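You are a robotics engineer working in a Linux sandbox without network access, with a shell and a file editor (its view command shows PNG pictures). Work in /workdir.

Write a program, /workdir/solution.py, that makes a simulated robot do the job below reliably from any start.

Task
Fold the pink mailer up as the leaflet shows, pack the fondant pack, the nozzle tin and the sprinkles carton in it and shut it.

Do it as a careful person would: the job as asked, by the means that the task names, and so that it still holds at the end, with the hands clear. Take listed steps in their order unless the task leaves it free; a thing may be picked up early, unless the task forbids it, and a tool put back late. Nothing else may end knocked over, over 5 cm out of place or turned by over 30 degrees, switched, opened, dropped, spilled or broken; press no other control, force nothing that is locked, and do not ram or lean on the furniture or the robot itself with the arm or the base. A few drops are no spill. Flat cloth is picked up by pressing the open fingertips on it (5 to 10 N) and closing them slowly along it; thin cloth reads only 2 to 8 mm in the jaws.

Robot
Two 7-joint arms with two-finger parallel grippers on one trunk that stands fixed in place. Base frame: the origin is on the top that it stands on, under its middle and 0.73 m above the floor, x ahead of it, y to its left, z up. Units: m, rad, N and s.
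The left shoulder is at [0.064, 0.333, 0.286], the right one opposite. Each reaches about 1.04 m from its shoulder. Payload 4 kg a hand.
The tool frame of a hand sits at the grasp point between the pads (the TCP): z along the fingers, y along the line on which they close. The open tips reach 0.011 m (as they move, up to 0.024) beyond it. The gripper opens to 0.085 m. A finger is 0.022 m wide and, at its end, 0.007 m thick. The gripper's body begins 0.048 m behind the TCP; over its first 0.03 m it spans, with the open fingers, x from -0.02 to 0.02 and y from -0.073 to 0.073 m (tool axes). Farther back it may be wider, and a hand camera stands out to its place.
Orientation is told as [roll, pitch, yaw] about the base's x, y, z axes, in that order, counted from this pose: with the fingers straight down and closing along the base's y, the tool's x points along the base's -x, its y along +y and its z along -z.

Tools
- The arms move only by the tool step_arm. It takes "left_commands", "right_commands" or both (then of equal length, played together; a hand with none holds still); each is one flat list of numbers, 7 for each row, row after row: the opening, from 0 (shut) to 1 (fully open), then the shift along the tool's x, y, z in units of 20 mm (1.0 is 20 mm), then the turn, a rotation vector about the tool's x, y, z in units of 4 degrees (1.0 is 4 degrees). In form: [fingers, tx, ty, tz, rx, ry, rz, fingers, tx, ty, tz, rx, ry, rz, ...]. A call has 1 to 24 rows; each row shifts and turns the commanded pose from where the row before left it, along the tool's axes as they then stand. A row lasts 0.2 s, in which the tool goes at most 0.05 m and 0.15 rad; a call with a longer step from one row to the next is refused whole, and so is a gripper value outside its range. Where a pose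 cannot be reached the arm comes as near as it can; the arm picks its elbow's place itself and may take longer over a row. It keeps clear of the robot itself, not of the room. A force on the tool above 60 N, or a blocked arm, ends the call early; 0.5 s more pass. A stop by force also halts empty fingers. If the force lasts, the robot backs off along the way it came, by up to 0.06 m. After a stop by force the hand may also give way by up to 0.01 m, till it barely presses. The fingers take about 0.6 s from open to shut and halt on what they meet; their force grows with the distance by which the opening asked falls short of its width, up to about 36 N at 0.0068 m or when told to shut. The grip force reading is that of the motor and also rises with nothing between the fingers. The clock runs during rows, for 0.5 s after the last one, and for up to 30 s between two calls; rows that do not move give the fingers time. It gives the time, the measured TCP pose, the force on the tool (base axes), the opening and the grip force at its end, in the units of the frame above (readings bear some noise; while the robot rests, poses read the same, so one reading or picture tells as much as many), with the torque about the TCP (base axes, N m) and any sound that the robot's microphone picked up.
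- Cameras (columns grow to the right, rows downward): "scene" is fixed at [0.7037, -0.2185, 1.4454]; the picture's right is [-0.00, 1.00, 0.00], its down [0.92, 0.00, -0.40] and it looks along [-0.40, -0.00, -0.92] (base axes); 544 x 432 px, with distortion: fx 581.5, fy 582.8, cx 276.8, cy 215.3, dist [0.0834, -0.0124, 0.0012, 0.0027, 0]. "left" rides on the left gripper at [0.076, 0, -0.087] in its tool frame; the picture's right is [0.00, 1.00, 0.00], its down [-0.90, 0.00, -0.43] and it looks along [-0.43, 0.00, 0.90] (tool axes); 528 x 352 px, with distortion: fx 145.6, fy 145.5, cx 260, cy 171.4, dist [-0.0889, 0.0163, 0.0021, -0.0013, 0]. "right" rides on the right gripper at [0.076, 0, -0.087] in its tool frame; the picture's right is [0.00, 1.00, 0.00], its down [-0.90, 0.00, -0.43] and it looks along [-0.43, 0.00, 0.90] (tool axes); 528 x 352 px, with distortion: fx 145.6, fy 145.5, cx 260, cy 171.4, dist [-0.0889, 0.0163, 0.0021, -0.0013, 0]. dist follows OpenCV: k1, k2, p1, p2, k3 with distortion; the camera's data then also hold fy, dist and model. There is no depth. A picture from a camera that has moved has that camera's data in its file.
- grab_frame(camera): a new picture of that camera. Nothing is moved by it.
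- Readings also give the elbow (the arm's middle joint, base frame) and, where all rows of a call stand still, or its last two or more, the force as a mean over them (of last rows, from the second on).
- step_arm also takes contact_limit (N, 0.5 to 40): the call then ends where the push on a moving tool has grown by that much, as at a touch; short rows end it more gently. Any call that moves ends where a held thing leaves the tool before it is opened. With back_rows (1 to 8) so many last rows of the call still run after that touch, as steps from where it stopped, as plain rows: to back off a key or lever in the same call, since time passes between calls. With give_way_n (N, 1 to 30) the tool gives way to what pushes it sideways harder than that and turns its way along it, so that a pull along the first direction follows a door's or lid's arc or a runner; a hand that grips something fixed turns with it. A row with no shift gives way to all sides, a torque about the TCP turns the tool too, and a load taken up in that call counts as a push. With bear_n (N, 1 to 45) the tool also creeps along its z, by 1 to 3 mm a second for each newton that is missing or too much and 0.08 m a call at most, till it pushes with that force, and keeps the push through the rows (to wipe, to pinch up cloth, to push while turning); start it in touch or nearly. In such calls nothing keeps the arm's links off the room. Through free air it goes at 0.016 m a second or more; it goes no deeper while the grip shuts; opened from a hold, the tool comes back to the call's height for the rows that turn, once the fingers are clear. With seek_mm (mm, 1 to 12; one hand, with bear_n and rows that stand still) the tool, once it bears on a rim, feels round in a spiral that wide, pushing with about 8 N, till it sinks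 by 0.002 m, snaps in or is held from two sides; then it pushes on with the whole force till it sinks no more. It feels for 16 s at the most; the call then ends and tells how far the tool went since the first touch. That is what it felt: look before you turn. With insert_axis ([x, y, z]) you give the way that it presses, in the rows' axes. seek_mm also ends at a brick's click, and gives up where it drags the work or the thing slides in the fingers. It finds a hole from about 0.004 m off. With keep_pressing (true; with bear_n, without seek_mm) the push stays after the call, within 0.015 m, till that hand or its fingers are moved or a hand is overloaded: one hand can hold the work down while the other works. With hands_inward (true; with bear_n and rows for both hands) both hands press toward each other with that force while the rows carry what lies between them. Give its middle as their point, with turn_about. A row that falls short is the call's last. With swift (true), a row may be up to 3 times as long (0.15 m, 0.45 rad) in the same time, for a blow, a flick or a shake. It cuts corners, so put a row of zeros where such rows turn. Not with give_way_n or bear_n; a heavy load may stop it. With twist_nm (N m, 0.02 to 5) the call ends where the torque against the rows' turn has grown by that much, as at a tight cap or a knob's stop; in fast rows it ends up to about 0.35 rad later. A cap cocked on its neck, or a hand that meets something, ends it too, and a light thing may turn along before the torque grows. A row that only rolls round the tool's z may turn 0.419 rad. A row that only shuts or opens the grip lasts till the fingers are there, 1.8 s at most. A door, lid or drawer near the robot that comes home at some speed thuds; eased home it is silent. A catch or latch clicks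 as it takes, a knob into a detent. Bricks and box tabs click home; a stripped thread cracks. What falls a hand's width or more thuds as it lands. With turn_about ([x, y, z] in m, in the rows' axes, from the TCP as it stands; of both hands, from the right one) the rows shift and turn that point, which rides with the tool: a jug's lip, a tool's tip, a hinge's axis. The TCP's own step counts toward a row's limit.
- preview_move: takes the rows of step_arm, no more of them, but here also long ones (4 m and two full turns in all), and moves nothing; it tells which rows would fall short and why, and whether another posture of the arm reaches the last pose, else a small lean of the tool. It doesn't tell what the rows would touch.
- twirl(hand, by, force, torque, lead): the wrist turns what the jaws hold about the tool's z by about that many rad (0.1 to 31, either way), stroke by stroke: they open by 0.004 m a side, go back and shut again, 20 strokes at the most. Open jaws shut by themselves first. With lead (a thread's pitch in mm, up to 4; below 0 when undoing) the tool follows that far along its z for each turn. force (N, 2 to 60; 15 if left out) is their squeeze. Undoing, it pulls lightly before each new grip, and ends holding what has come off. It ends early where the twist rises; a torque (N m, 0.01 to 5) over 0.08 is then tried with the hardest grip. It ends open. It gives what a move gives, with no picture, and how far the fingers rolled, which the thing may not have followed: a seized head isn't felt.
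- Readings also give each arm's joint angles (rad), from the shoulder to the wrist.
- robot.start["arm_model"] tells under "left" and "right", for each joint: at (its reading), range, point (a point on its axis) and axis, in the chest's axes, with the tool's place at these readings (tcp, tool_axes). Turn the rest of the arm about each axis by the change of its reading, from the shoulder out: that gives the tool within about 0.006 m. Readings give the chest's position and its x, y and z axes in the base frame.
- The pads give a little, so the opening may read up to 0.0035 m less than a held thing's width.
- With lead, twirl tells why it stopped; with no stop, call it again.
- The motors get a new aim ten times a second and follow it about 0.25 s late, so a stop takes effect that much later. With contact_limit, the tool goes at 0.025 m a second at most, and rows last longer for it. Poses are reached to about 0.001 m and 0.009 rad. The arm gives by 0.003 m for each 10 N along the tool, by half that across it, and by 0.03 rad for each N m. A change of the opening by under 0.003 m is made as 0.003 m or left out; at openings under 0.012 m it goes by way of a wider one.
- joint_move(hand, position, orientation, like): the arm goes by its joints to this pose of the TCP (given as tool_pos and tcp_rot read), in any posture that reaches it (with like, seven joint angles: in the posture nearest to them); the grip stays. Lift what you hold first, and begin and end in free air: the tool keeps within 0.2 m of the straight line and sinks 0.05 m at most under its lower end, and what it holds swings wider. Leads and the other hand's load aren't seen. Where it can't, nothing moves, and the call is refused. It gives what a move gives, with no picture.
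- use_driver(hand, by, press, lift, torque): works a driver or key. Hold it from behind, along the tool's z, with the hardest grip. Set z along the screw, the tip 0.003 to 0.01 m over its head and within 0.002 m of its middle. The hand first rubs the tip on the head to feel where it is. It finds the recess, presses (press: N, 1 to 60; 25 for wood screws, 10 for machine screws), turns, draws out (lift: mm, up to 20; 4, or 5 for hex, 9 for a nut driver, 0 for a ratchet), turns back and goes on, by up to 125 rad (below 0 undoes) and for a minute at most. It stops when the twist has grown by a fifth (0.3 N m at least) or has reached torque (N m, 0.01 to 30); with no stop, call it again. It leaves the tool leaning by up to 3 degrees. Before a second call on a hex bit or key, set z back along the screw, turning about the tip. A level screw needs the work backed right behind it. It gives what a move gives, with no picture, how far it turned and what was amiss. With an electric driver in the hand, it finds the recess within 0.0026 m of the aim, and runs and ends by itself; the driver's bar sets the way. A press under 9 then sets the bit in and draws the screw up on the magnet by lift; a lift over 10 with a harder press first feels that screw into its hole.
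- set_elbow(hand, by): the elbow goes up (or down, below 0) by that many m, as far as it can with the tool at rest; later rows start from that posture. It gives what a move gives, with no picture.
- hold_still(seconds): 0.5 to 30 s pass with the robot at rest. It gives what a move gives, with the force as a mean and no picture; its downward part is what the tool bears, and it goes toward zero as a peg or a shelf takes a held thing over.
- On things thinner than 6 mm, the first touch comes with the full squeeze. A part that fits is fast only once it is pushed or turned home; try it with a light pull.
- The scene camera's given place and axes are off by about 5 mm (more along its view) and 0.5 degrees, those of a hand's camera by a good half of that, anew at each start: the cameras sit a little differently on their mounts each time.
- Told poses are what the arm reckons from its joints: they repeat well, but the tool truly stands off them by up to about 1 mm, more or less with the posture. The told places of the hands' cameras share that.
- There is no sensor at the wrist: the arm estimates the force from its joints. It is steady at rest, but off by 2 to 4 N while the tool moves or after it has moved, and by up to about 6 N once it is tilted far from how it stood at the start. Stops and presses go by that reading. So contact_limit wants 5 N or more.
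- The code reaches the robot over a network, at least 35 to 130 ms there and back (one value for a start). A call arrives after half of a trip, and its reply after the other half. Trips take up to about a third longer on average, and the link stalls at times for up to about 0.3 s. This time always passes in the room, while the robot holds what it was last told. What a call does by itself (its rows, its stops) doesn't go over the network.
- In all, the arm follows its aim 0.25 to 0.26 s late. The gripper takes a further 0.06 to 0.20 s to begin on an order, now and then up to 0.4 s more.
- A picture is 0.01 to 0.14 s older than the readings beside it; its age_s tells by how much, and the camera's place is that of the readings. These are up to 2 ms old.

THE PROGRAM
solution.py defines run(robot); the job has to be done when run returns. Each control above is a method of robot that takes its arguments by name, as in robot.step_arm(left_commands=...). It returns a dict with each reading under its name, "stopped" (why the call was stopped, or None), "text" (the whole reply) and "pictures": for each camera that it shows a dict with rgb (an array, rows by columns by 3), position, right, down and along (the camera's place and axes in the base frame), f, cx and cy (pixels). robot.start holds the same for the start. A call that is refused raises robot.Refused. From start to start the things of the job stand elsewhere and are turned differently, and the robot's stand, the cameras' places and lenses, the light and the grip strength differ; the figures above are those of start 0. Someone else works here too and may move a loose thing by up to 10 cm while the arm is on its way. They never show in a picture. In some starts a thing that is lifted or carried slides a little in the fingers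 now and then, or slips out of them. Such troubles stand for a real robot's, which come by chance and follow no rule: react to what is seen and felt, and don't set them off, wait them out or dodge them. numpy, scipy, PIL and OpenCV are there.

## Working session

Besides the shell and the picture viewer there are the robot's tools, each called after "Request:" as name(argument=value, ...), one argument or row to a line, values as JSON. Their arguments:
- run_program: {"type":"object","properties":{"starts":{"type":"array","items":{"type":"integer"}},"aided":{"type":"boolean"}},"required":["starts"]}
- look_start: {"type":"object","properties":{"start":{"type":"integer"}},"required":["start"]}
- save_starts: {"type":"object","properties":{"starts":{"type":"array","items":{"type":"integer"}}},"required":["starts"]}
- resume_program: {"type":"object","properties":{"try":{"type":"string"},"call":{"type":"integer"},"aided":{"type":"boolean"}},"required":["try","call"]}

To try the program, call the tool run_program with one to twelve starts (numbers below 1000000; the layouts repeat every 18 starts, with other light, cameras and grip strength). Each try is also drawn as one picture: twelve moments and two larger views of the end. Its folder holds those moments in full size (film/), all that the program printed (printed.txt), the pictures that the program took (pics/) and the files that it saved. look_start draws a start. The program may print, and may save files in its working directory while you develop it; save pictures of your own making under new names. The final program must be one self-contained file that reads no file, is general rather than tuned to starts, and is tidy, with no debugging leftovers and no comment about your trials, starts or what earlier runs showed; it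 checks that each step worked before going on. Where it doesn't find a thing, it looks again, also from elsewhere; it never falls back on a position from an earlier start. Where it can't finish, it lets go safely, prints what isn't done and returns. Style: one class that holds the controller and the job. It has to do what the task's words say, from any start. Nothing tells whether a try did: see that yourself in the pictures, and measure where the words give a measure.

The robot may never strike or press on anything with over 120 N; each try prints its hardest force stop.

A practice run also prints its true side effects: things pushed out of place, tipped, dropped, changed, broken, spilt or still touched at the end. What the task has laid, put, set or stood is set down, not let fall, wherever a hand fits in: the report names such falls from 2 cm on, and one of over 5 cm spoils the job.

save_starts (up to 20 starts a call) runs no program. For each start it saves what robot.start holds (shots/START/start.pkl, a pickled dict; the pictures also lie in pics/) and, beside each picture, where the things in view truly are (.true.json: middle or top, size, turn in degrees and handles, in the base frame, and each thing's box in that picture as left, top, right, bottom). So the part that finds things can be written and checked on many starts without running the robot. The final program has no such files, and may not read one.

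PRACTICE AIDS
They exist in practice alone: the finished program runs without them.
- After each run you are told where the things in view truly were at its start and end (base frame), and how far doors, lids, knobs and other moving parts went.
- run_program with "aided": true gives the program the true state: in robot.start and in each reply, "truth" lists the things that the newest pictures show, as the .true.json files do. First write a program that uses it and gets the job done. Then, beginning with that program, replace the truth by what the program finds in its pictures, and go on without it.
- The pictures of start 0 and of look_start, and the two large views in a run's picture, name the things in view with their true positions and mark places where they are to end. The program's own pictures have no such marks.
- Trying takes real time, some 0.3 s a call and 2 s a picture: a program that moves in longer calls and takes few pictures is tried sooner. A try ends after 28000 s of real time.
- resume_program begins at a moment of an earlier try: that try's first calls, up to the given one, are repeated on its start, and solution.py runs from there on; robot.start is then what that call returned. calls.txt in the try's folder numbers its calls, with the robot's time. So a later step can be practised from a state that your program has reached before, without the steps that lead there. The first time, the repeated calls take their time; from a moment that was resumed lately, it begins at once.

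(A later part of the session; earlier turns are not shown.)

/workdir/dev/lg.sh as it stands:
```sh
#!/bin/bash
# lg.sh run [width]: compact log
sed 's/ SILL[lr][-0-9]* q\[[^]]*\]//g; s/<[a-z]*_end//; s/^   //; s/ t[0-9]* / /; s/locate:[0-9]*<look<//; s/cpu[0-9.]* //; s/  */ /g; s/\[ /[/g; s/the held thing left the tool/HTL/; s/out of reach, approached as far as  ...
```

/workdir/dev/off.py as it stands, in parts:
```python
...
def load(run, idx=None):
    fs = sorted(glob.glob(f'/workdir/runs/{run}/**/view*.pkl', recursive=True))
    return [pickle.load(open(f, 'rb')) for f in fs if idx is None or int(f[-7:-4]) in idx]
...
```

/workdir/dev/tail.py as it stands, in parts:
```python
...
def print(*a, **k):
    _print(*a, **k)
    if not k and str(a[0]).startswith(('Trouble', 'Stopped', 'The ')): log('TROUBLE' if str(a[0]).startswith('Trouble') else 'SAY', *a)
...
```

```bash
cd /workdir; python3 - <<'E'
import pickle,numpy as np
np.set_printoptions(precision=0,suppress=True)
for r,vs in (('072_start64',(79,81,86)),):
    for v in vs:
        d=pickle.load(open(f'runs/{r}/view{v:03d}.pkl','rb'))['last']; print(r,v,1000*np.array(d['left_elbow']),np.degrees(d['left_joint angles']),1000*np.array(d['left_tool_pos']))
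E
grep -h "hardest press\|leant" runs/072_start6[34]/log.txt | sed 's/.*\] \[/[/' | cut -c1-150; dev/lg.sh 072_start63 170 | sed -n '/STEP 5/,/STEP 6/p' | grep -E "LOOK|stroke:1216|slide|TROUBLE|blocked" | head -14; ls runs/072_start64/film
```

```text
072_start64 79 [238. 337. 667.] [  1.  26. -57. 135.  20.  32. -71.] [195. 114. 114.]
072_start64 81 [208. 331. 680.] [  3.  21. -57. 140.  16.  27. -77.] [166. 121. 113.]
072_start64 86 [154. 294. 694.] [ 25.  14. -29. 141.  -9.  27. -51.] [164. 120. 112.]
['the left upper arm leant on something, up to 55 N', 'hardest press of base, trunk or arm so far: 54 N', 'row 5 (left hand): the arm was blocked (upp
['hardest press of base, trunk or arm so far: 54 N']
['hardest press of base, trunk or arm so far: 54 N']
['hardest press of base, trunk or arm so far: 54 N']
['hardest press of base, trunk or arm so far: 54 N']
['hardest press of base, trunk or arm so far: 54 N']
['hardest press of base, trunk or arm so far: 54 N']
['hardest press of base, trunk or arm so far: 54 N']
['the left upper arm leant on something, up to 23 N', 'hardest press of base, trunk or arm so far: 54 N', 'row 5 (left hand): the arm was blocked (upp
['hardest press of base, trunk or arm so far: 54 N']
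['hardest press of base, trunk or arm so far: 54 N']
['hardest press of base, trunk or arm so far: 54 N']
['hardest press of base, trunk or arm so far: 54 N']
['hardest press of base, trunk or arm so far: 54 N']
['hardest press of base, trunk or arm so far: 54 N']
['hardest press of base, trunk or arm so far: 54 N']
['hardest press of base, trunk or arm so far: 54 N']
   c342 t532 wait:268 ['hardest press of base, trunk or arm so far: 54 N']
['hardest press of base, trunk or arm so far: 54 N']
['hardest press of base, trunk or arm so far: 54 N']
['hardest press of base, trunk or arm so far: 54 N']
['left hand out of reach, approached as far as the arm can: row 1', 'hardest press of base, trunk or arm so far: 54 N']
['hardest press of base, trunk or arm so far: 54 N']
['hardest press of base, trunk or arm so far: 54 N']
['hardest press of base, trunk or arm so far: 54 N']
['left hand out of reach, approached as far as the arm can: row 1', 'hardest press of base, trunk or arm so far: 54 N']
['hardest press of base, trunk or arm so far: 54 N']
['hardest press of base, trunk or arm so far: 54 N', 'row 3 (left hand): the held thing left the tool']
['hardest press of base, trunk or arm so far: 54 N']
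['hardest press of base, trunk or arm so far: 54 N']
['hardest press of base, trunk or arm so far: 54 N']
['hardest press of base, trunk or arm so far: 54 N']
['hardest press of base, trunk or arm so far: 54 N']
['hardest press of base, trunk or arm so far: 54 N']
['hardest press of base, trunk or arm so far: 54 N']
['hardest press of base, trunk or arm so far: 54 N']
['hardest press of base, trunk or arm so far: 54 N']
['hardest press of base, trunk or arm so far: 54 N']
['hardest press of base, trunk or arm so far: 54 N']
['hardest press of base, trunk or arm so far: 54 N']
['heard: click, click', 'hardest press of base, trunk or arm so far: 54 N']
['hardest press of base, trunk or arm so far: 54 N']
['hardest press of base, trunk or arm so far: 54 N']
['hardest press of base, trunk or arm so far: 54 N']
['hardest press of base, trunk or arm so far: 54 N']
['hardest press of base, trunk or arm so far: 54 N']
['hardest press of base, trunk or arm so far: 54 N']
['hardest press of base, trunk or arm so far: 54 N']
['hardest press of base, trunk or arm so far: 54 N']
['hardest press of base, trunk or arm so far: 54 N']
['hardest press of base, trunk or arm so far: 54 N']
['hardest press of base, trunk or arm so far: 54 N']
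['hardest press of base, trunk or arm so far: 54 N']
['hardest press of base, trunk or arm so far: 54 N']
['hardest press of base, trunk or arm so far: 54 N']
['hardest press of base, trunk or arm so far: 54 N']
['hardest press of base, trunk or arm so far: 54 N']
['hardest press of base, trunk or arm so far: 54 N']
['hardest press of base, trunk or arm so far: 54 N']
['hardest press of base, trunk or arm so far: 54 N']
['hardest press of base, trunk or arm so far: 54 N']
['hardest press of base, trunk or arm so far: 54 N']
['hardest press of base, trunk or arm so far: 54 N']
['hardest press of base, trunk or arm so far: 54 N']
['hardest press of base, trunk or arm so far: 54 N']
['hardest press of base, trunk or arm so far: 54 N']
['hardest press of base, trunk or arm so far: 54 N']
['hardest press of base, trunk or arm so far: 54 N']
['hardest press of base, trunk or arm so far: 54 N']
['hardest press of base, trunk or arm so far: 54 N']
['hardest press of base, trunk or arm so far: 54 N']
['hardest press of base, trunk or arm so far: 54 N']
['hardest press of base, trunk or arm so far: 54 N']
   c414 t639 wait:268 ['hardest press of base, trunk or arm so far: 54 N']
['hardest press of base, trunk or arm so far: 54 N']
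['hardest press of base, trunk or arm so far: 54 N']
['hardest press of base, trunk or arm so far: 54 N']
['hardest press of base, trunk or arm so far: 54 N']
['hardest press of base, trunk or arm so far: 54 N']
['hardest press of base, trunk or arm so far: 54 N']
['hardest press of base, trunk or arm so far: 54 N']
['hardest press of base, trunk or arm so far: 54 N']
['hardest press of base, trunk or arm so far: 54 N']
['hardest press of base, trunk or arm so far: 54 N']
['hardest press of base, trunk or arm so far: 54 N']
['hardest press of base, trunk or arm so far: 54 N']
['hardest press of base, trunk or arm so far: 54 N']
['hardest press of base, trunk or arm so far: 54 N']
['hardest press of base, trunk or arm so far: 54 N']
['hardest press of base, trunk or arm so far: 54 N']
['hardest press of base, trunk or arm so far: 54 N']
   c446 t679 wait:268 ['hardest press of base, trunk or arm so far: 54 N']
['hardest press of base, trunk or arm so far: 54 N']
['hardest press of base, trunk or arm so far: 54 N']
['hardest press of base, trunk or arm so far: 54 N']
   c453 t687 raise_elbow:279 ['right hand out of reach, approached as far as the arm can: row 1', 'hardest press of base, trunk or arm so far: 54 N']
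['hardest press of base, trunk or arm so far: 54 N']
['hardest press of base, trunk or arm so far: 54 N']
['hardest press of base, trunk or arm so far: 54 N']
['hardest press of base, trunk or arm so far: 54 N']
['hardest press of base, trunk or arm so far: 54 N']
['hardest press of base, trunk or arm so far: 54 N']
['hardest press of base, trunk or arm so far: 54 N']
['hardest press of base, trunk or arm so far: 54 N']
['hardest press of base, trunk or arm so far: 54 N']
['hardest press of base, trunk or arm so far: 54 N']
['hardest press of base, trunk or arm so far: 54 N']
['hardest press of base, trunk or arm so far: 54 N']
['hardest press of base, trunk or arm so far: 54 N']
['heard: click, click', 'hardest press of base, trunk or arm so far: 54 N']
['hardest press of base, trunk or arm so far: 54 N']
['hardest press of base, trunk or arm so far: 54 N']
['hardest press of base, trunk or arm so far: 54 N']
['hardest press of base, trunk or arm so far: 54 N']
['hardest press of base, trunk or arm so far: 54 N']
['hardest press of base, trunk or arm so far: 54 N']
['hardest press of base, trunk or arm so far: 54 N']
['hardest press of base, trunk or arm so far: 54 N']
['hardest press of base, trunk or arm so far: 54 N']
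['hardest press of base, trunk or arm so far: 54 N']
['hardest press of base, trunk or arm so far: 54 N']
['hardest press of base, trunk or arm so far: 54 N']
['hardest press of base, trunk or arm so far: 54 N']
['hardest press of base, trunk or arm so far: 54 N']
['hardest press of base, trunk or arm so far: 54 N']
['hardest press of base, trunk or arm so far: 54 N']
['hardest press of base, trunk or arm so far: 54 N']
['hardest press of base, trunk or arm so far: 54 N']
['hardest press of base, trunk or arm so far: 54 N']
['hardest press of base, trunk or arm so far: 54 N']
['hardest press of base, trunk or arm so far: 54 N']
['hardest press of base, trunk or arm so far: 54 N']
['hardest press of base, trunk or arm so far: 54 N']
['hardest press of base, trunk or arm so far: 54 N']
['hardest press of base, trunk or arm so far: 54 N']
['hardest press of base, trunk or arm so far: 54 N']
['hardest press of base, trunk or arm so far: 54 N']
['hardest press of base, trunk or arm so far: 54 N']
['hardest press of base, trunk or arm so far: 54 N']
['hardest press of base, trunk or arm so far: 54 N']
['hardest press of base, trunk or arm so far: 54 N']
['hardest press of base, trunk or arm so far: 54 N']
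['hardest press of base, trunk or arm so far: 54 N']
['hardest press of base, trunk or arm so far: 54 N']
['hardest press of base, trunk or arm so far: 54 N']
['hardest press of base, trunk or arm so far: 54 N']
['hardest press of base, trunk or arm so far: 54 N']
['hardest press of base, trunk or arm so far: 54 N']
['hardest press of base, trunk or arm so far: 54 N']
['hardest press of base, trunk or arm so far: 54 N']
['hardest press of base, trunk or arm so far: 54 N']
['hardest press of base, trunk or arm so far: 54 N']
['hardest press of base, trunk or arm so far: 54 N']
['hardest press of base, trunk or arm so far: 54 N']
['hardest press of base, trunk or arm so far: 54 N']
['hardest press of base, trunk or arm so far: 54 N']
['hardest press of base, trunk or arm so far: 54 N']
['hardest press of base, trunk or arm so far: 54 N']
['hardest press of base, trunk or arm so far: 54 N']
['hardest press of base, trunk or arm so far: 54 N']
['hardest press of base, trunk or arm so far: 54 N']
['hardest press of base, trunk or arm so far: 54 N']
['hardest press of base, trunk or arm so far: 54 N']
['hardest press of base, trunk or arm so far: 54 N']
['hardest press of base, trunk or arm so far: 54 N']
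['hardest press of base, trunk or arm so far: 54 N']
['hardest press of base, trunk or arm so far: 54 N']
['hardest press of base, trunk or arm so far: 54 N']
['hardest press of base, trunk or arm so far: 54 N']
['hardest press of base, trunk or arm so far: 54 N']
['hardest press of base, trunk or arm so far: 54 N']
['hardest press of base, trunk or arm so far: 54 N']
['hardest press of base, trunk or arm so far: 54 N']
['hardest press of base, trunk or arm so far: 54 N']
['hardest press of base, trunk or arm so far: 54 N']
['hardest press of base, trunk or arm so far: 54 N']
['hardest press of base, trunk or arm so far: 54 N']
['hardest press of base, trunk or arm so far: 54 N']
['hardest press of base, trunk or arm so far: 54 N']
['hardest press of base, trunk or arm so far: 54 N']
['hardest press of base, trunk or arm so far: 54 N']
['hardest press of base, trunk or arm so far: 54 N']
['hardest press of base, trunk or arm so far: 54 N']
['hardest press of base, trunk or arm so far: 54 N']
['hardest press of base, trunk or arm so far: 54 N']
['hardest press of base, trunk or arm so far: 54 N']
['hardest press of base, trunk or arm so far: 54 N']
['hardest press of base, trunk or arm so far: 54 N']
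['hardest press of base, trunk or arm so far: 54 N']
['hardest press of base, trunk or arm so far: 54 N']
['hardest press of base, trunk or arm so far: 54 N']
   c588 t876 take_along:875<park ['hardest press of base, trunk or arm so far: 54 N']
['hardest press of base, trunk or arm so far: 54 N']
['hardest press of base, trunk or arm so far: 54 N']
['hardest press of base, trunk or arm so far: 54 N']
['hardest press of base, trunk or arm so far: 54 N']
['hardest press of base, trunk or arm so far: 54 N']
['hardest press of base, trunk or arm so far: 54 N']
['hardest press of base, trunk or arm so far: 54 N']
['hardest press of base, trunk or arm so far: 54 N']
['hardest press of base, trunk or arm so far: 54 N']
['hardest press of base, trunk or arm so far: 54 N']
['hardest press of base, trunk or arm so far: 54 N']
['hardest press of base, trunk or arm so far: 54 N']
['hardest press of base, trunk or arm so far: 54 N']
['hardest press of base, trunk or arm so far: 54 N']
['hardest press of base, trunk or arm so far: 54 N']
['hardest press of base, trunk or arm so far: 54 N']
['hardest press of base, trunk or arm so far: 54 N']
['hardest press of base, trunk or arm so far: 54 N']
['hardest press of base, trunk or arm so far: 54 N']
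['hardest press of base, trunk or arm so far: 54 N']
['hardest press of base, trunk or arm so far: 54 N']
['hardest press of base, trunk or arm so far: 54 N']
['hardest press of base, trunk or arm so far: 54 N']
['hardest press of base, trunk or arm so far: 54 N']
['hardest press of base, trunk or arm so far: 54 N']
['hardest press of base, trunk or arm so far: 54 N']
['hardest press of base, trunk or arm so far: 54 N']
['hardest press of base, trunk or arm so far: 54 N']
['hardest press of base, trunk or arm so far: 54 N']
['hardest press of base, trunk or arm so far: 54 N']
['hardest press of base, trunk or arm so far: 54 N']
['hardest press of base, trunk or arm so far: 54 N']
['hardest press of base, trunk or arm so far: 54 N']
['hardest press of base, trunk or arm so far: 54 N']
['hardest press of base, trunk or arm so far: 54 N']
['hardest press of base, trunk or arm so far: 54 N']
['hardest press of base, trunk or arm so far: 54 N']
['hardest press of base, trunk or arm so far: 54 N']
['hardest press of base, trunk or arm so far: 54 N']
['hardest press of base, trunk or arm so far: 54 N']
['hardest press of base, trunk or arm so far: 54 N']
['hardest press of base, trunk or arm so far: 54 N']
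['hardest press of base, trunk or arm so far: 54 N']
['hardest press of base, trunk or arm so far: 54 N']
['hardest press of base, trunk or arm so far: 54 N']
['hardest press of base, trunk or arm so far: 54 N']
['hardest press of base, trunk or arm so far: 54 N']
['hardest press of base, trunk or arm so far: 54 N']
['hardest press of base, trunk or arm so far: 54 N']
['hardest press of base, trunk or arm so far: 54 N']
['hardest press of base, trunk or arm so far: 54 N', "row 3 (right hand): the force on the tool changed by as much as was asked; the commanded pose no
['hardest press of base, trunk or arm so far: 54 N']
['hardest press of base, trunk or arm so far: 54 N']
['hardest press of base, trunk or arm so far: 54 N']
['hardest press of base, trunk or arm so far: 54 N']
['hardest press of base, trunk or arm so far: 54 N']
['hardest press of base, trunk or arm so far: 54 N']
['hardest press of base, trunk or arm so far: 54 N']
['hardest press of base, trunk or arm so far: 54 N']
['hardest press of base, trunk or arm so far: 54 N']
['hardest press of base, trunk or arm so far: 54 N']
['hardest press of base, trunk or arm so far: 54 N']
['hardest press of base, trunk or arm so far: 54 N']
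['hardest press of base, trunk or arm so far: 54 N']
['hardest press of base, trunk or arm so far: 54 N']
['hardest press of base, trunk or arm so far: 54 N']
['hardest press of base, trunk or arm so far: 54 N']
['hardest press of base, trunk or arm so far: 54 N']
['hardest press of base, trunk or arm so far: 54 N']
['hardest press of base, trunk or arm so far: 54 N']
['hardest press of base, trunk or arm so far: 54 N']
['hardest press of base, trunk or arm so far: 54 N']
['hardest press of base, trunk or arm so far: 54 N']
< truncated lines 269-508 >
...left upper arm leant on something, up to 63 N', 'hardest press of base, trunk or arm so far: 63 N', 'row 3 (left hand): the arm was blocked (upp
['hardest press of base, trunk or arm so far: 63 N']
['hardest press of base, trunk or arm so far: 63 N']
['hardest press of base, trunk or arm so far: 63 N']
['hardest press of base, trunk or arm so far: 63 N']
   c306 t500 swing:273<rest ['hardest press of base, trunk or arm so far: 63 N']
['hardest press of base, trunk or arm so far: 63 N']
['hardest press of base, trunk or arm so far: 63 N']
['the left upper arm leant on something, up to 65 N', 'hardest press of base, trunk or arm so far: 63 N', 'row 3 (left hand): the arm was blocked (upp
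['hardest press of base, trunk or arm so far: 63 N']
['hardest press of base, trunk or arm so far: 63 N']
['hardest press of base, trunk or arm so far: 63 N']
['hardest press of base, trunk or arm so far: 63 N']
['hardest press of base, trunk or arm so far: 63 N']
['hardest press of base, trunk or arm so far: 63 N']
['hardest press of base, trunk or arm so far: 63 N']
['hardest press of base, trunk or arm so far: 63 N']
['hardest press of base, trunk or arm so far: 63 N']
['hardest press of base, trunk or arm so far: 63 N']
['hardest press of base, trunk or arm so far: 63 N']
['hardest press of base, trunk or arm so far: 63 N']
['hardest press of base, trunk or arm so far: 63 N']
['hardest press of base, trunk or arm so far: 63 N']
['hardest press of base, trunk or arm so far: 63 N']
['hardest press of base, trunk or arm so far: 63 N']
['hardest press of base, trunk or arm so far: 63 N']
['hardest press of base, trunk or arm so far: 63 N']
['hardest press of base, trunk or arm so far: 63 N']
   c341 t565 stroke:1216<raise_back ['hardest press of base, trunk or arm so far: 63 N']
['hardest press of base, trunk or arm so far: 63 N']
['hardest press of base, trunk or arm so far: 63 N']
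['hardest press of base, trunk or arm so far: 63 N']
['hardest press of base, trunk or arm so far: 63 N']
   c346 t571 stroke:1216<raise_back ['hardest press of base, trunk or arm so far: 63 N']
['hardest press of base, trunk or arm so far: 63 N']
['hardest press of base, trunk or arm so far: 63 N']
['hardest press of base, trunk or arm so far: 63 N']
['hardest press of base, trunk or arm so far: 63 N']
['hardest press of base, trunk or arm so far: 63 N']
['hardest press of base, trunk or arm so far: 63 N']
['hardest press of base, trunk or arm so far: 63 N']
['hardest press of base, trunk or arm so far: 63 N']
['hardest press of base, trunk or arm so far: 63 N']
['hardest press of base, trunk or arm so far: 63 N']
['hardest press of base, trunk or arm so far: 63 N']
['hardest press of base, trunk or arm so far: 63 N']
['hardest press of base, trunk or arm so far: 63 N']
['hardest press of base, trunk or arm so far: 63 N']
['hardest press of base, trunk or arm so far: 63 N']
['hardest press of base, trunk or arm so far: 63 N']
['hardest press of base, trunk or arm so far: 63 N']
['hardest press of base, trunk or arm so far: 63 N']
['hardest press of base, trunk or arm so far: 63 N']
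['hardest press of base, trunk or arm so far: 63 N']
['hardest press of base, trunk or arm so far: 63 N']
['hardest press of base, trunk or arm so far: 63 N']
['hardest press of base, trunk or arm so far: 63 N']
['hardest press of base, trunk or arm so far: 63 N']
['hardest press of base, trunk or arm so far: 63 N']
['left hand out of reach, approached as far as the arm can: row 1', 'hardest press of base, trunk or arm so far: 63 N']
['hardest press of base, trunk or arm so far: 63 N']
['hardest press of base, trunk or arm so far: 63 N']
['hardest press of base, trunk or arm so far: 63 N']
['hardest press of base, trunk or arm so far: 63 N']
['hardest press of base, trunk or arm so far: 63 N']
['hardest press of base, trunk or arm so far: 63 N']
['hardest press of base, trunk or arm so far: 63 N']
['hardest press of base, trunk or arm so far: 63 N']
['hardest press of base, trunk or arm so far: 63 N']
['hardest press of base, trunk or arm so far: 63 N']
['hardest press of base, trunk or arm so far: 63 N']
['hardest press of base, trunk or arm so far: 63 N']
['hardest press of base, trunk or arm so far: 63 N']
['hardest press of base, trunk or arm so far: 63 N']
['hardest press of base, trunk or arm so far: 63 N']
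['heard: click, click', 'hardest press of base, trunk or arm so far: 63 N']
['hardest press of base, trunk or arm so far: 63 N']
['hardest press of base, trunk or arm so far: 63 N']
['hardest press of base, trunk or arm so far: 63 N']
['hardest press of base, trunk or arm so far: 63 N']
['hardest press of base, trunk or arm so far: 63 N']
['hardest press of base, trunk or arm so far: 63 N']
['hardest press of base, trunk or arm so far: 63 N']
['hardest press of base, trunk or arm so far: 63 N']
['hardest press of base, trunk or arm so far: 63 N']
['hardest press of base, trunk or arm so far: 63 N']
['hardest press of base, trunk or arm so far: 63 N']
['hardest press of base, trunk or arm so far: 63 N']
['hardest press of base, trunk or arm so far: 63 N']
['hardest press of base, trunk or arm so far: 63 N']
['hardest press of base, trunk or arm so far: 63 N']
['hardest press of base, trunk or arm so far: 63 N']
['hardest press of base, trunk or arm so far: 63 N']
['hardest press of base, trunk or arm so far: 63 N']
['hardest press of base, trunk or arm so far: 63 N']
['hardest press of base, trunk or arm so far: 63 N']
['hardest press of base, trunk or arm so far: 63 N']
['hardest press of base, trunk or arm so far: 63 N']
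['hardest press of base, trunk or arm so far: 63 N']
['hardest press of base, trunk or arm so far: 63 N']
['hardest press of base, trunk or arm so far: 63 N']
['hardest press of base, trunk or arm so far: 63 N']
['hardest press of base, trunk or arm so far: 63 N']
['hardest press of base, trunk or arm so far: 63 N']
['hardest press of base, trunk or arm so far: 63 N']
['hardest press of base, trunk or arm so far: 63 N']
['hardest press of base, trunk or arm so far: 63 N']
['hardest press of base, trunk or arm so far: 63 N']
['hardest press of base, trunk or arm so far: 63 N']
['hardest press of base, trunk or arm so far: 63 N']
   c450 t723 raise_elbow:279 ['right hand out of reach, approached as far as the arm can: row 1', 'hardest press of base, trunk or arm so far: 63 N']
['hardest press of base, trunk or arm so far: 63 N']
['hardest press of base, trunk or arm so far: 63 N']
['hardest press of base, trunk or arm so far: 63 N']
['right hand out of reach, approached as far as the arm can: row 1', 'hardest press of base, trunk or arm so far: 63 N']
['hardest press of base, trunk or arm so far: 63 N']
['hardest press of base, trunk or arm so far: 63 N']
['hardest press of base, trunk or arm so far: 63 N']
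['hardest press of base, trunk or arm so far: 63 N']
['hardest press of base, trunk or arm so far: 63 N']
['hardest press of base, trunk or arm so far: 63 N']
['hardest press of base, trunk or arm so far: 63 N']
['hardest press of base, trunk or arm so far: 63 N']
['hardest press of base, trunk or arm so far: 63 N']
['hardest press of base, trunk or arm so far: 63 N']
['heard: click, click', 'hardest press of base, trunk or arm so far: 63 N']
['hardest press of base, trunk or arm so far: 63 N']
['hardest press of base, trunk or arm so far: 63 N']
['hardest press of base, trunk or arm so far: 63 N']
['hardest press of base, trunk or arm so far: 63 N']
['hardest press of base, trunk or arm so far: 63 N']
['hardest press of base, trunk or arm so far: 63 N']
['hardest press of base, trunk or arm so far: 63 N']
['hardest press of base, trunk or arm so far: 63 N']
['hardest press of base, trunk or arm so far: 63 N']
['hardest press of base, trunk or arm so far: 63 N']
['hardest press of base, trunk or arm so far: 63 N']
['hardest press of base, trunk or arm so far: 63 N']
['hardest press of base, trunk or arm so far: 63 N']
['hardest press of base, trunk or arm so far: 63 N']
['hardest press of base, trunk or arm so far: 63 N']
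['hardest press of base, trunk or arm so far: 63 N']
['hardest press of base, trunk or arm so far: 63 N']
['hardest press of base, trunk or arm so far: 63 N']
['hardest press of base, trunk or arm so far: 63 N']
['hardest press of base, trunk or arm so far: 63 N']
['hardest press of base, trunk or arm so far: 63 N']
['hardest press of base, trunk or arm so far: 63 N']
['hardest press of base, trunk or arm so far: 63 N']
['hardest press of base, trunk or arm so far: 63 N']
['hardest press of base, trunk or arm so far: 63 N']
   c501 t800 swing:273<rest ['hardest press of base, trunk or arm so far: 63 N']
['hardest press of base, trunk or arm so far: 63 N']
['hardest press of base, trunk or arm so far: 63 N']
['hardest press of base, trunk or arm so far: 63 N']
['hardest press of base, trunk or arm so far: 63 N']
['hardest press of base, trunk or arm so far: 63 N']
['hardest press of base, trunk or arm so far: 63 N']
['hardest press of base, trunk or arm so far: 63 N']
['hardest press of base, trunk or arm so far: 63 N']
['hardest press of base, trunk or arm so far: 63 N']
['hardest press of base, trunk or arm so far: 63 N', "row 3 (right hand): the force on the tool changed by as much as was asked; the commanded pose no
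['hardest press of base, trunk or arm so far: 63 N']
['hardest press of base, trunk or arm so far: 63 N']
['hardest press of base, trunk or arm so far: 63 N']
['hardest press of base, trunk or arm so far: 63 N']
['hardest press of base, trunk or arm so far: 63 N']
['hardest press of base, trunk or arm so far: 63 N']
['hardest press of base, trunk or arm so far: 63 N']
['hardest press of base, trunk or arm so far: 63 N']
['hardest press of base, trunk or arm so far: 63 N']
['hardest press of base, trunk or arm so far: 63 N']
['hardest press of base, trunk or arm so far: 63 N']
['hardest press of base, trunk or arm so far: 63 N']
['hardest press of base, trunk or arm so far: 63 N']
['hardest press of base, trunk or arm so far: 63 N']
['hardest press of base, trunk or arm so far: 63 N']
['hardest press of base, trunk or arm so far: 63 N']
['hardest press of base, trunk or arm so far: 63 N']
['hardest press of base, trunk or arm so far: 63 N']
['hardest press of base, trunk or arm so far: 63 N']
['hardest press of base, trunk or arm so far: 63 N']
['hardest press of base, trunk or arm so far: 63 N']
['hardest press of base, trunk or arm so far: 63 N']
['hardest press of base, trunk or arm so far: 63 N']
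['hardest press of base, trunk or arm so far: 63 N']
['hardest press of base, trunk or arm so far: 63 N']
['hardest press of base, trunk or arm so far: 63 N']
['hardest press of base, trunk or arm so far: 63 N']
['hardest press of base, trunk or arm so far: 63 N']
['hardest press of base, trunk or arm so far: 63 N']
['hardest press of base, trunk or arm so far: 63 N']
['hardest press of base, trunk or arm so far: 63 N']
['hardest press of base, trunk or arm so far: 63 N']
['hardest press of base, trunk or arm so far: 63 N']
['hardest press of base, trunk or arm so far: 63 N']
['hardest press of base, trunk or arm so far: 63 N']
['hardest press of base, trunk or arm so far: 63 N']
['hardest press of base, trunk or arm so far: 63 N']
['hardest press of base, trunk or arm so far: 63 N']
['hardest press of base, trunk or arm so far: 63 N']
['hardest press of base, trunk or arm so far: 63 N']
['hardest press of base, trunk or arm so far: 63 N']
['hardest press of base, trunk or arm so far: 63 N']
['left hand out of reach, approached as far as the arm can: row 1', 'hardest press of base, trunk or arm so far: 63 N']
['hardest press of base, trunk or arm so far: 63 N']
['hardest press of base, trunk or arm so far: 63 N']
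['hardest press of base, trunk or arm so far: 63 N']
['hardest press of base, trunk or arm so far: 63 N']
['hardest press of base, trunk or arm so far: 63 N']
   c585 t934 wait:268 ['hardest press of base, trunk or arm so far: 63 N']
['hardest press of base, trunk or arm so far: 63 N']
['hardest press of base, trunk or arm so far: 63 N']
['hardest press of base, trunk or arm so far: 63 N']
['hardest press of base, trunk or arm so far: 63 N']
['hardest press of base, trunk or arm so far: 63 N']
['hardest press of base, trunk or arm so far: 63 N']
['hardest press of base, trunk or arm so far: 63 N']
['hardest press of base, trunk or arm so far: 63 N']
['hardest press of base, trunk or arm so far: 63 N']
['hardest press of base, trunk or arm so far: 63 N']
['hardest press of base, trunk or arm so far: 63 N']
['hardest press of base, trunk or arm so far: 63 N']
['hardest press of base, trunk or arm so far: 63 N']
['hardest press of base, trunk or arm so far: 63 N']
['hardest press of base, trunk or arm so far: 63 N']
['hardest press of base, trunk or arm so far: 63 N']
['hardest press of base, trunk or arm so far: 63 N']
['hardest press of base, trunk or arm so far: 63 N']
['hardest press of base, trunk or arm so far: 63 N']
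['hardest press of base, trunk or arm so far: 63 N']
['hardest press of base, trunk or arm so far: 63 N']
   c610 t979 wait:268 ['hardest press of base, trunk or arm so far: 63 N']
['hardest press of base, trunk or arm so far: 63 N']
['hardest press of base, trunk or arm so far: 63 N']
['hardest press of base, trunk or arm so far: 63 N']
['hardest press of base, trunk or arm so far: 63 N']
['hardest press of base, trunk or arm so far: 63 N']
['hardest press of base, trunk or arm so far: 63 N']
['hardest press of base, trunk or arm so far: 63 N']
 LOOK approach lr d0.5 m0.004 v82 at[300. -1. 90.8] err[0. -0. 0.2] baea-=85/88 ri-=9/10
c269 slide:1119<place |L [-30 -64 32] g3 F[1 -1 3] 
 LOOK approach lr d0.3 m0.006 v84 at[314. -58.7 119.9] err[-1. 0.3 0. ] front=80/83 frea+=86/89 in+=88/92 in-=88/91
c279 stroke:1216<raise_back |L [99 54 45] g3 F[1 1 8] 
c284 stroke:1216<raise_back |R [-100 43 43] g3 F[0 5 10] 
c289 stroke:1216<raise_back |L [100 25 32] g3 F[2 1 5] |R [-100 29 100] g34 F[0 3 -2] 
 LOOK confirm lrs d0.3 m0.010 v87 at[313.4 -58.6 119.7] err[-0.6 0.4 0.2] back=65/65 frea+=86/87 baea+=90/94 ri+=10/12 in+=88/90
c295 slide:1119<stroke |L [127 46 32] g3 F[0 -2 5] |R [-46 146 32] g3 F[-2 0 -1] 
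c298 stroke:1216<raise_back |L [100 -2 85] g34 F[1 0 0] |R [-101 17 23] g3 F[0 11 21] 
c299 slide:1119<raise_back |R [-108 48 21] g3 F[-1 -2 17] 
 LOOK approach lr d0.4 m0.012 v89 at[193.2 -69.9 96.6] err[-0.8 2.1 -0.3] back=84/88 baea+=85/89 ri+=10/9 frea-=76/90 baea-=82/89
 LOOK approach lr d0.5 m0.009 v91 at[192.3 -71.1 96.5] err[-1.7 0.9 -0.4] back=84/85
 LOOK raise_outer lrs d0.4 m0.009 v94 at[191.6 -73. 96.4] err[-1.4 1. -0.1] frea+=92/87 ou+=20/22 in+=89/90
TROUBLE Trouble while rolling a side wall in: stopped in row 5 (left hand): the arm was blocked (upper arm on something outside); the commanded pose is now the measured o
00_0s.png
01_50s.png
02_129s.png
03_195s.png
04_269s.png
05_446s.png
06_501s.png
07_617s.png
08_717s.png
09_836s.png
10_1003s.png
11_1004s.png
```

```bash
cd /workdir && wc -l src/*.py && cat src/a_head.py && cat src/b_ctl.py
```

```text
  169 src/a_head.py
  175 src/b_ctl.py
  363 src/c_vis.py
  302 src/d_pack.py
  325 src/e_fold.py
   98 src/f_shut.py
   48 src/g_run.py
 1480 total
"""Folds the pink mailer, packs three things in it and shuts it.

Lengths are in mm and angles in degrees. The mailer's frame has its origin on the table under the middle of
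the floor panel, u along the length and v toward the lid; `side` is +1 or -1 for the two ends of u.
"""
import itertools
import re
from types import SimpleNamespace

import cv2
import numpy as np
from scipy.optimize import least_squares
from scipy.spatial import cKDTree
from scipy.spatial.distance import cdist
from scipy.spatial.transform import Rotation

HANDS = ('left', 'right')
CAMERAS = (*HANDS, 'scene')
SIDES = (1, -1)
SITE = ('x', 'y', 'yaw')
FLANK = {'left': 1, 'right': -1}
X, Y, Z = np.eye(3)
WORLD = np.eye(4)
FINGERS_DOWN = np.diag([-1., 1., -1.])
SHOULDER = {hand: np.array([60, 330 * FLANK[hand], 286.]) for hand in HANDS}
WRIST = np.array([0, 0, -309, 1.])
UPPER_ARM, FOREARM = 420, 314
RESTING_JOINTS = [0., .19, 0., 2.05, 0., .9, -1.6]
TUCKING_JOINTS = [-1.2, 1.22, -.23, 2.23, -.47, 1.2, -1.]
NEAREST_WRIST = 256
CARRY_HEIGHT = 36

# The arms' columns and the post between them, as balls: x, y, z, radius.
TRUNK = np.array([(60, y, z, 50) for y in (-330, 330) for z in range(10, 300, 25)]
                 + [(0, 0, z, 53) for z in (10, 40)] + [(x, 0, 95, 30) for x in range(-100, 51, 25)]
                 + [(45 - z / 4, 0, z, 32) for z in range(120, 620, 25)], float)

# The things in the order of packing: their size, the share of their top that is printed pale, their place along u.
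ITEMS = {'fondant pack': ((75, 42, 24), .58, -38), 'nozzle tin': ((70, 40, 22), 0, 38),
         'sprinkles carton': ((72, 38, 25), .35, 0)}

# Panels of the flat blank: parent, a point on the hinge, the hinge's axis, outline.
PANELS = {
    'floor': (None, (0, 56.5), -X, [(-103, -56.5), (103, -56.5), (103, 56.5), (-103, 56.5)]),
    'front': ('floor', (0, -56.5), -X, [(-100, -114), (100, -114), (100, -56.5), (-100, -56.5)]),
    'back': ('floor', (0, 56.5), X, [(-100, 56.5), (100, 56.5), (100, 114.3), (-100, 114.3)]),
    'lid': ('back', (0, 114.3), X, [(-92, 114.3), (92, 114.3), (92, 224), (-92, 224)]),
    'tuck': ('lid', (0, 224), X, [(-87.5, 224), (87.5, 224), (87.5, 258), (75, 275), (-75, 275), (-87.5, 258)]),
}
for k in SIDES:
    for panel, parent, outline in (
            ('front ear', 'front', [(100, -59.5), (151.5, -60), (151.5, -96), (126, -110), (100, -113)]),
            ('back ear', 'back', [(100, 59.5), (151.5, 60), (151.5, 96), (126, 110), (100, 113)]),
            ('outer', 'floor', [(103, -57), (161.3, -57), (161.3, 57), (103, 57)]),
            ('rim', ('outer', k), [(161.3, -54), (168.2, -54), (168.2, 54), (161.3, 54)]),
            ('inner', ('rim', k), [(168.2, -53.5), (224.3, -50.3), (224.3, 50.3), (168.2, 53.5)]),
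            ('wing', 'lid', [(92, 116), (105, 119), (118, 131), (131, 146), (140.5, 165), (140.5, 199), (92, 218)])):
        PANELS[panel, k] = (parent, (k * outline[0][0], 0), -k * Y, [(k * u, v) for u, v in outline])
FLOOR_CORNERS = [(*corner, 0) for corner in PANELS['floor'][3]]

# Where the mailer lies for each stage (x, y, yaw). Its lid points toward the robot and rises beside the post,
# and the leaning wrists stay within 0.42 m of the trunk.
PLACES = {'flat': (300, 0, 90), 'raising': (315, -58, 120), 'raised': (235, -70, 90), 'first end': (200, -78, 90),
          'second end': (235, 112, 70), 'packing': (245, 0, 90), 'shutting': (166, -90, 90)}


def unit(vector):
    return np.asarray(vector, float) / np.maximum(np.linalg.norm(vector, axis=-1, keepdims=True), 1e-9)


def sin(angle):
    return np.sin(np.radians(angle))


def cos(angle):
    return np.cos(np.radians(angle))


def heading(vector):
    return np.degrees(np.arctan2(vector[1], vector[0]))


def wrap(angle):
    return (angle + 180) % 360 - 180


def square(size):
    return np.ones((size, size), np.uint8)


def frame(origin=(0, 0, 0), axes=np.eye(3)):
    pose = np.eye(4)
    pose[:3, :3], pose[:3, 3] = axes, origin
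    return pose


def turn(axis, angle, about=(0, 0, 0)):
    axes = cv2.Rodrigues(np.radians(angle) * np.asarray(axis, float))[0]
    return frame(about - axes @ about, axes)


def on_table(x, y, yaw):
    return frame((x, y, 0)) @ turn(Z, yaw)


def carry(pose, points):
    return np.asarray(points, float) @ pose[:3, :3].T + pose[:3, 3]


def up(pose, height):
    return frame((0, 0, height)) @ pose


def drawn_back(pose, distance):
    return pose @ frame((0, 0, -distance))


def tip_reach(gap):
    return np.sqrt(57 ** 2 - (gap / 2 - 5.7) ** 2) - 33


def aim(point, camera, lean=(0, 0), gap=0., x=0., y=0.):
    """The tool pose that puts the fingertips, taken at (x, y) of the tool's axes, on a point.

    The hand's camera stands toward the heading `camera`, and the wrist leans toward +u and +v by `lean`.
    """
    along = -unit([*np.tan(np.radians(lean)), 1])
    across = unit(np.cross(along, [cos(camera), sin(camera), 0]))
    axes = np.column_stack([np.cross(across, along), across, along])
    return frame(point - axes @ [x, y, tip_reach(gap)], axes)


def glide(start, goal, count):
    """Places (x, y, yaw) from one to another; a half turn goes clockwise."""
    swing = wrap(goal[2] - start[2] + 60) - 60
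    return np.linspace(start, (*goal[:2], start[2] + swing), count + 1)[1:]


def flap_path(length, radius, top, squeeze=10):
    """Where a finger's edge goes, as (distance out from the hinge, height), to lift a flat flap and to fold it over.

    The finger aims inside the flap's edge by `squeeze`, so that the flap rises with it by friction.
    """
    lift = [((length - squeeze) * cos(a), length * sin(a) - a / 10) for a in (0, 4, 8, 14, 20, 26, 32, 38, 44)]
    over = [(radius * cos(a) + 1.5 * sin(a), 1.5 + radius * sin(a) - 1.5 * cos(a)) for a in np.linspace(80, top, 7)]
    return lift, [(.45 * length, .75 * length)] + over


def lid_frame(tilt):
    """The lid's frame on the standing back wall: the origin on its hinge and z along it."""
    return frame((0, np.interp(tilt, (-3, 30), (59.5, 55.2)), 59.3)) @ turn(X, tilt)


def hand_balls(pose, gap):
    """Balls that fill a hand; the first four are its fingertips."""
    y, z = gap / 2, tip_reach(gap)
    half = [(5, y + 3, z - 5, 6), (-5, y + 3, z - 5, 6), (0, y + 4, z - 22, 11), (0, y + 13, z - 46, 16),
            (0, y / 2 + 30, -58, 18), (0, y / 2 + 6, -48, 18), (0, 36, -82, 26), (60, 22, -155, 30)]
    balls = np.array([(x, side * y, z, radius) for x, y, z, radius in half for side in SIDES]
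                     + [(0, 0, -72, 26), (79, 0, -100, 25), (-40, 0, -102, 23), (0, 0, -309, 52)]
                     + [(0, 0, z, 43) for z in range(-120, -280, -38)], float)
    balls[:, :3] = carry(pose, balls[:, :3])
    return balls


def clearance(balls, others):
    return (cdist(balls[:, :3], others[:, :3]) - balls[:, 3:] - others[:, 3]).min(initial=1e3)


class MailerJob:
    """Steers the two arms, finds the things in the pictures and does the job."""

    def __init__(self, robot):
        self.robot, self.last, self.clicks = robot, {}, 0
        self.note(robot.start)
        self.target = {hand: self.measured(hand) for hand in HANDS}
        self.gap = {hand: min(85, self.opening(hand)) for hand in HANDS}
        self.edge_points, self.face_points = self.trace_blank()
        self.white = {camera: np.zeros(2) for camera in CAMERAS}
        self.belief = dict.fromkeys(['x', 'y', 'yaw', *PANELS, *itertools.product(CAMERAS, (*range(6), 'blur'))], 0.)
        self.expected, self.done = {}, set()
        self.things, self.touched, self.packed, self.held = {}, set(), [], None
        self.overview, self.room = [], 450

    # ---- Readings ----

    def note(self, reply):
        self.last.update(reply)
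        self.clicks += reply.get('text', '').count('click')
        return reply

    def measured(self, hand):
        axes = Rotation.from_euler('xyz', self.last[hand + '_tcp_rot']).as_matrix() @ FINGERS_DOWN
        return frame(1000 * np.array(self.last[hand + '_tool_pos']), axes)

    def opening(self, hand):
        return 1000 * self.last[hand + '_opening']

    def push(self, hand):
        """The force with which a hand presses down."""
        return self.last[hand + '_ft_force'][2]

    # ---- Moves ----

    @staticmethod
    def rows(start, marks):
        numbers = []
        for pose, gap in marks:
            step, start = np.linalg.inv(start) @ pose, pose
            numbers += [gap / 85, *step[:3, 3] / 20, *Rotation.from_matrix(step[:3, :3]).as_rotvec(degrees=True) / 4]
        return [float(number) for number in numbers]

    def send(self, marks, **options):
        """Runs each hand's rows, given as (pose, gap). Returns whether they ran to the end without a touch."""
        while all(marks.values()):
            reply = self.note(self.robot.step_arm(**options, **{
                hand + '_commands': self.rows(self.target[hand], rows[:24]) for hand, rows in marks.items()}))
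            stop = reply['stopped'] or ''.join(re.findall(r'out of reach.*', reply['text']))
            row = re.search(r'row (\d+)', stop)
            done = int(row[1]) if row else 24
            for hand, rows in marks.items():
                self.target[hand], self.gap[hand] = rows[:done][-1]
                if stop:
                    self.target[hand] = self.measured(hand)
            if 'held thing' in stop and not self.held:
                self.play({hand: [rows[:done][-1]] for hand, rows in marks.items()}, base=WORLD)
            elif reply['stopped'] and 'contact_limit' in options and 'held thing' not in stop:
                return False
            elif stop and not re.search(r'short by 0\.00[0-7] m and 0\.0([01]\d?)? rad', stop):
                raise RuntimeError(stop)
            marks = {hand: rows[done:] for hand, rows in marks.items()}
        return True

    def play(self, ways, speed=200, spin=37, base=None, **options):
        """Moves hands in step through poses of the mailer's frame, each given alone or as (pose, gap)."""
        base = self.box if base is None else base
        marks = {hand: [(self.target[hand], self.gap[hand])] for hand in ways}
        for steps in itertools.zip_longest(*ways.values()):
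            legs = {}
            for hand, step in zip(ways, steps):
                start, gap = marks[hand][-1]
                pose, gap = step if isinstance(step, tuple) else (step, gap)
                end = start if pose is None else base @ pose
                rotation = Rotation.from_matrix(start[:3, :3].T @ end[:3, :3]).as_rotvec(degrees=True)
                legs[hand] = (start, end[:3, 3] - start[:3, 3], rotation, gap)
            seconds = max(max(np.linalg.norm(shift) / speed, np.linalg.norm(rotation) / spin)
                          for _, shift, rotation, _ in legs.values())
            count = int(seconds / .2 - 1e-6) + 1
            for hand, (start, shift, rotation, gap) in legs.items():
                marks[hand] += [(frame(shift * share) @ start @ turn(rotation, share), gap)
                                for share in np.arange(1, count + 1) / count]
        return self.send({hand: rows[1:] for hand, rows in marks.items()}, **options)

    def move(self, hand, *steps, **options):
        return self.play({hand: steps}, **options)

    def grip(self, gaps):
        changes = {hand: [(self.target[hand], gap)] for hand, gap in gaps.items() if gap != self.gap[hand]}
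        if changes:
            self.send(changes)

    def pinch(self, *hands):
        self.grip(dict.fromkeys(hands, 0))
        if not all(.7 < self.opening(hand) < 9 for hand in hands):
            raise RuntimeError('the fingers missed the card')

    def wait(self, seconds):
        self.note(self.robot.hold_still(seconds=seconds))

    def swing(self, hand, pose, joints):
        """Goes to a pose of the base frame in the posture nearest to these joint angles."""
        angles = Rotation.from_matrix(pose[:3, :3] @ FINGERS_DOWN).as_euler('xyz')
        self.note(self.robot.joint_move(hand=hand, position=list(pose[:3, 3] / 1000), orientation=list(angles), like=joints))
        self.target[hand] = self.measured(hand)

    def raise_elbow(self, hand):
        """An elbow that has drifted sideways would swing far ahead when the hand leans."""
        if abs(self.last[hand + '_joint angles'][2]) > .2:
            self.note(self.robot.set_elbow(hand=hand, by=.15))

    @staticmethod
    def posture(hand, pose):
        """A pose's roll about the vertical, its lean in the rolled axes and the bearing of its wrist."""
        axis = np.cross(-Z, pose[:3, 2])
        lean = unit(axis) * np.degrees(np.arctan2(np.linalg.norm(axis), -pose[2, 2]))
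        roll = heading((turn(lean, -1) @ pose)[:, 0])
        return roll, carry(turn(Z, -roll), lean), heading((pose @ WRIST)[:3] - SHOULDER[hand])

    def route(self, hand, goal, start=None, count=8):
        """Poses on to a goal that roll the way the last joint allows and keep the wrist off the shoulder."""
        now = start is None
        start = self.target[hand] if now else start
        (roll, lean, bearing), (end_roll, end_lean, end_bearing) = self.posture(hand, start), self.posture(hand, goal)
        twist = wrap(roll - bearing)
        if now:
            joint = -FLANK[hand] * np.degrees(self.last[hand + '_joint angles'][6])
            twist = joint + wrap(twist - joint)
        rolled = wrap(end_roll - end_bearing) - twist + wrap(end_bearing - bearing)
        poses = []
        for share in np.arange(1, count) / count:
            pose = (frame((1 - share) * start[:3, 3] + share * goal[:3, 3]) @ turn(Z, roll + share * rolled)
                    @ turn((1 - share) * lean + share * end_lean, 1) @ turn(X, 180))
            arm = (pose @ WRIST)[:3] - SHOULDER[hand]
            lack = np.sqrt(max(0, NEAREST_WRIST ** 2 - arm[2] ** 2)) - np.hypot(*arm[:2])
            poses.append(frame(max(0, lack) * unit(arm * (1, 1, 0))) @ pose)
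        return poses + [goal]

    def travel(self, goals, base=None):
        base = self.box if base is None else base
        goals = {hand: base @ goal for hand, goal in goals.items()}
        far = {hand: goal for hand, goal in goals.items() if np.abs(goal - self.target[hand]).max() > 1e-3}
        if far:
            self.play({hand: self.route(hand, goal) for hand, goal in far.items()}, 240, 42, WORLD)

    def lift(self, hand, height):
        self.move(hand, up(self.target[hand], height), base=WORLD)

    @staticmethod
    def aside(hand):
        return aim((365, 320 * FLANK[hand], 170), 90 * FLANK[hand])

    def rest(self, *hands):
        """Takes hands out of the way, and straightens an arm whose elbow has drifted to one side."""
        self.travel({hand: self.aside(hand) for hand in hands or HANDS}, WORLD)
        for hand in hands or HANDS:
            if np.abs(np.subtract(self.last[hand + '_joint angles'], RESTING_JOINTS)).max() > .3:
                self.swing(hand, self.aside(hand), RESTING_JOINTS)

    def withdraw(self, hands=HANDS):
        """Sets down what is held, lets go of the card and takes these hands out of the way."""
        if self.held:
            self.let_down()
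        for hand in hands:
            self.target[hand] = self.measured(hand)
        self.grip({hand: max(self.gap[hand], 30) for hand in hands})
        for hand in hands:
            if self.target[hand][2, 3] < 190:
                try:
                    self.move(hand, drawn_back(self.target[hand], 45), base=WORLD, speed=80)
                except RuntimeError as trouble:
                    print(f'The {hand} hand cannot draw straight back: {trouble}.')
                self.travel({hand: up(self.target[hand], max(0, 150 - self.target[hand][2, 3]))}, WORLD)
        self.rest(*hands)
```

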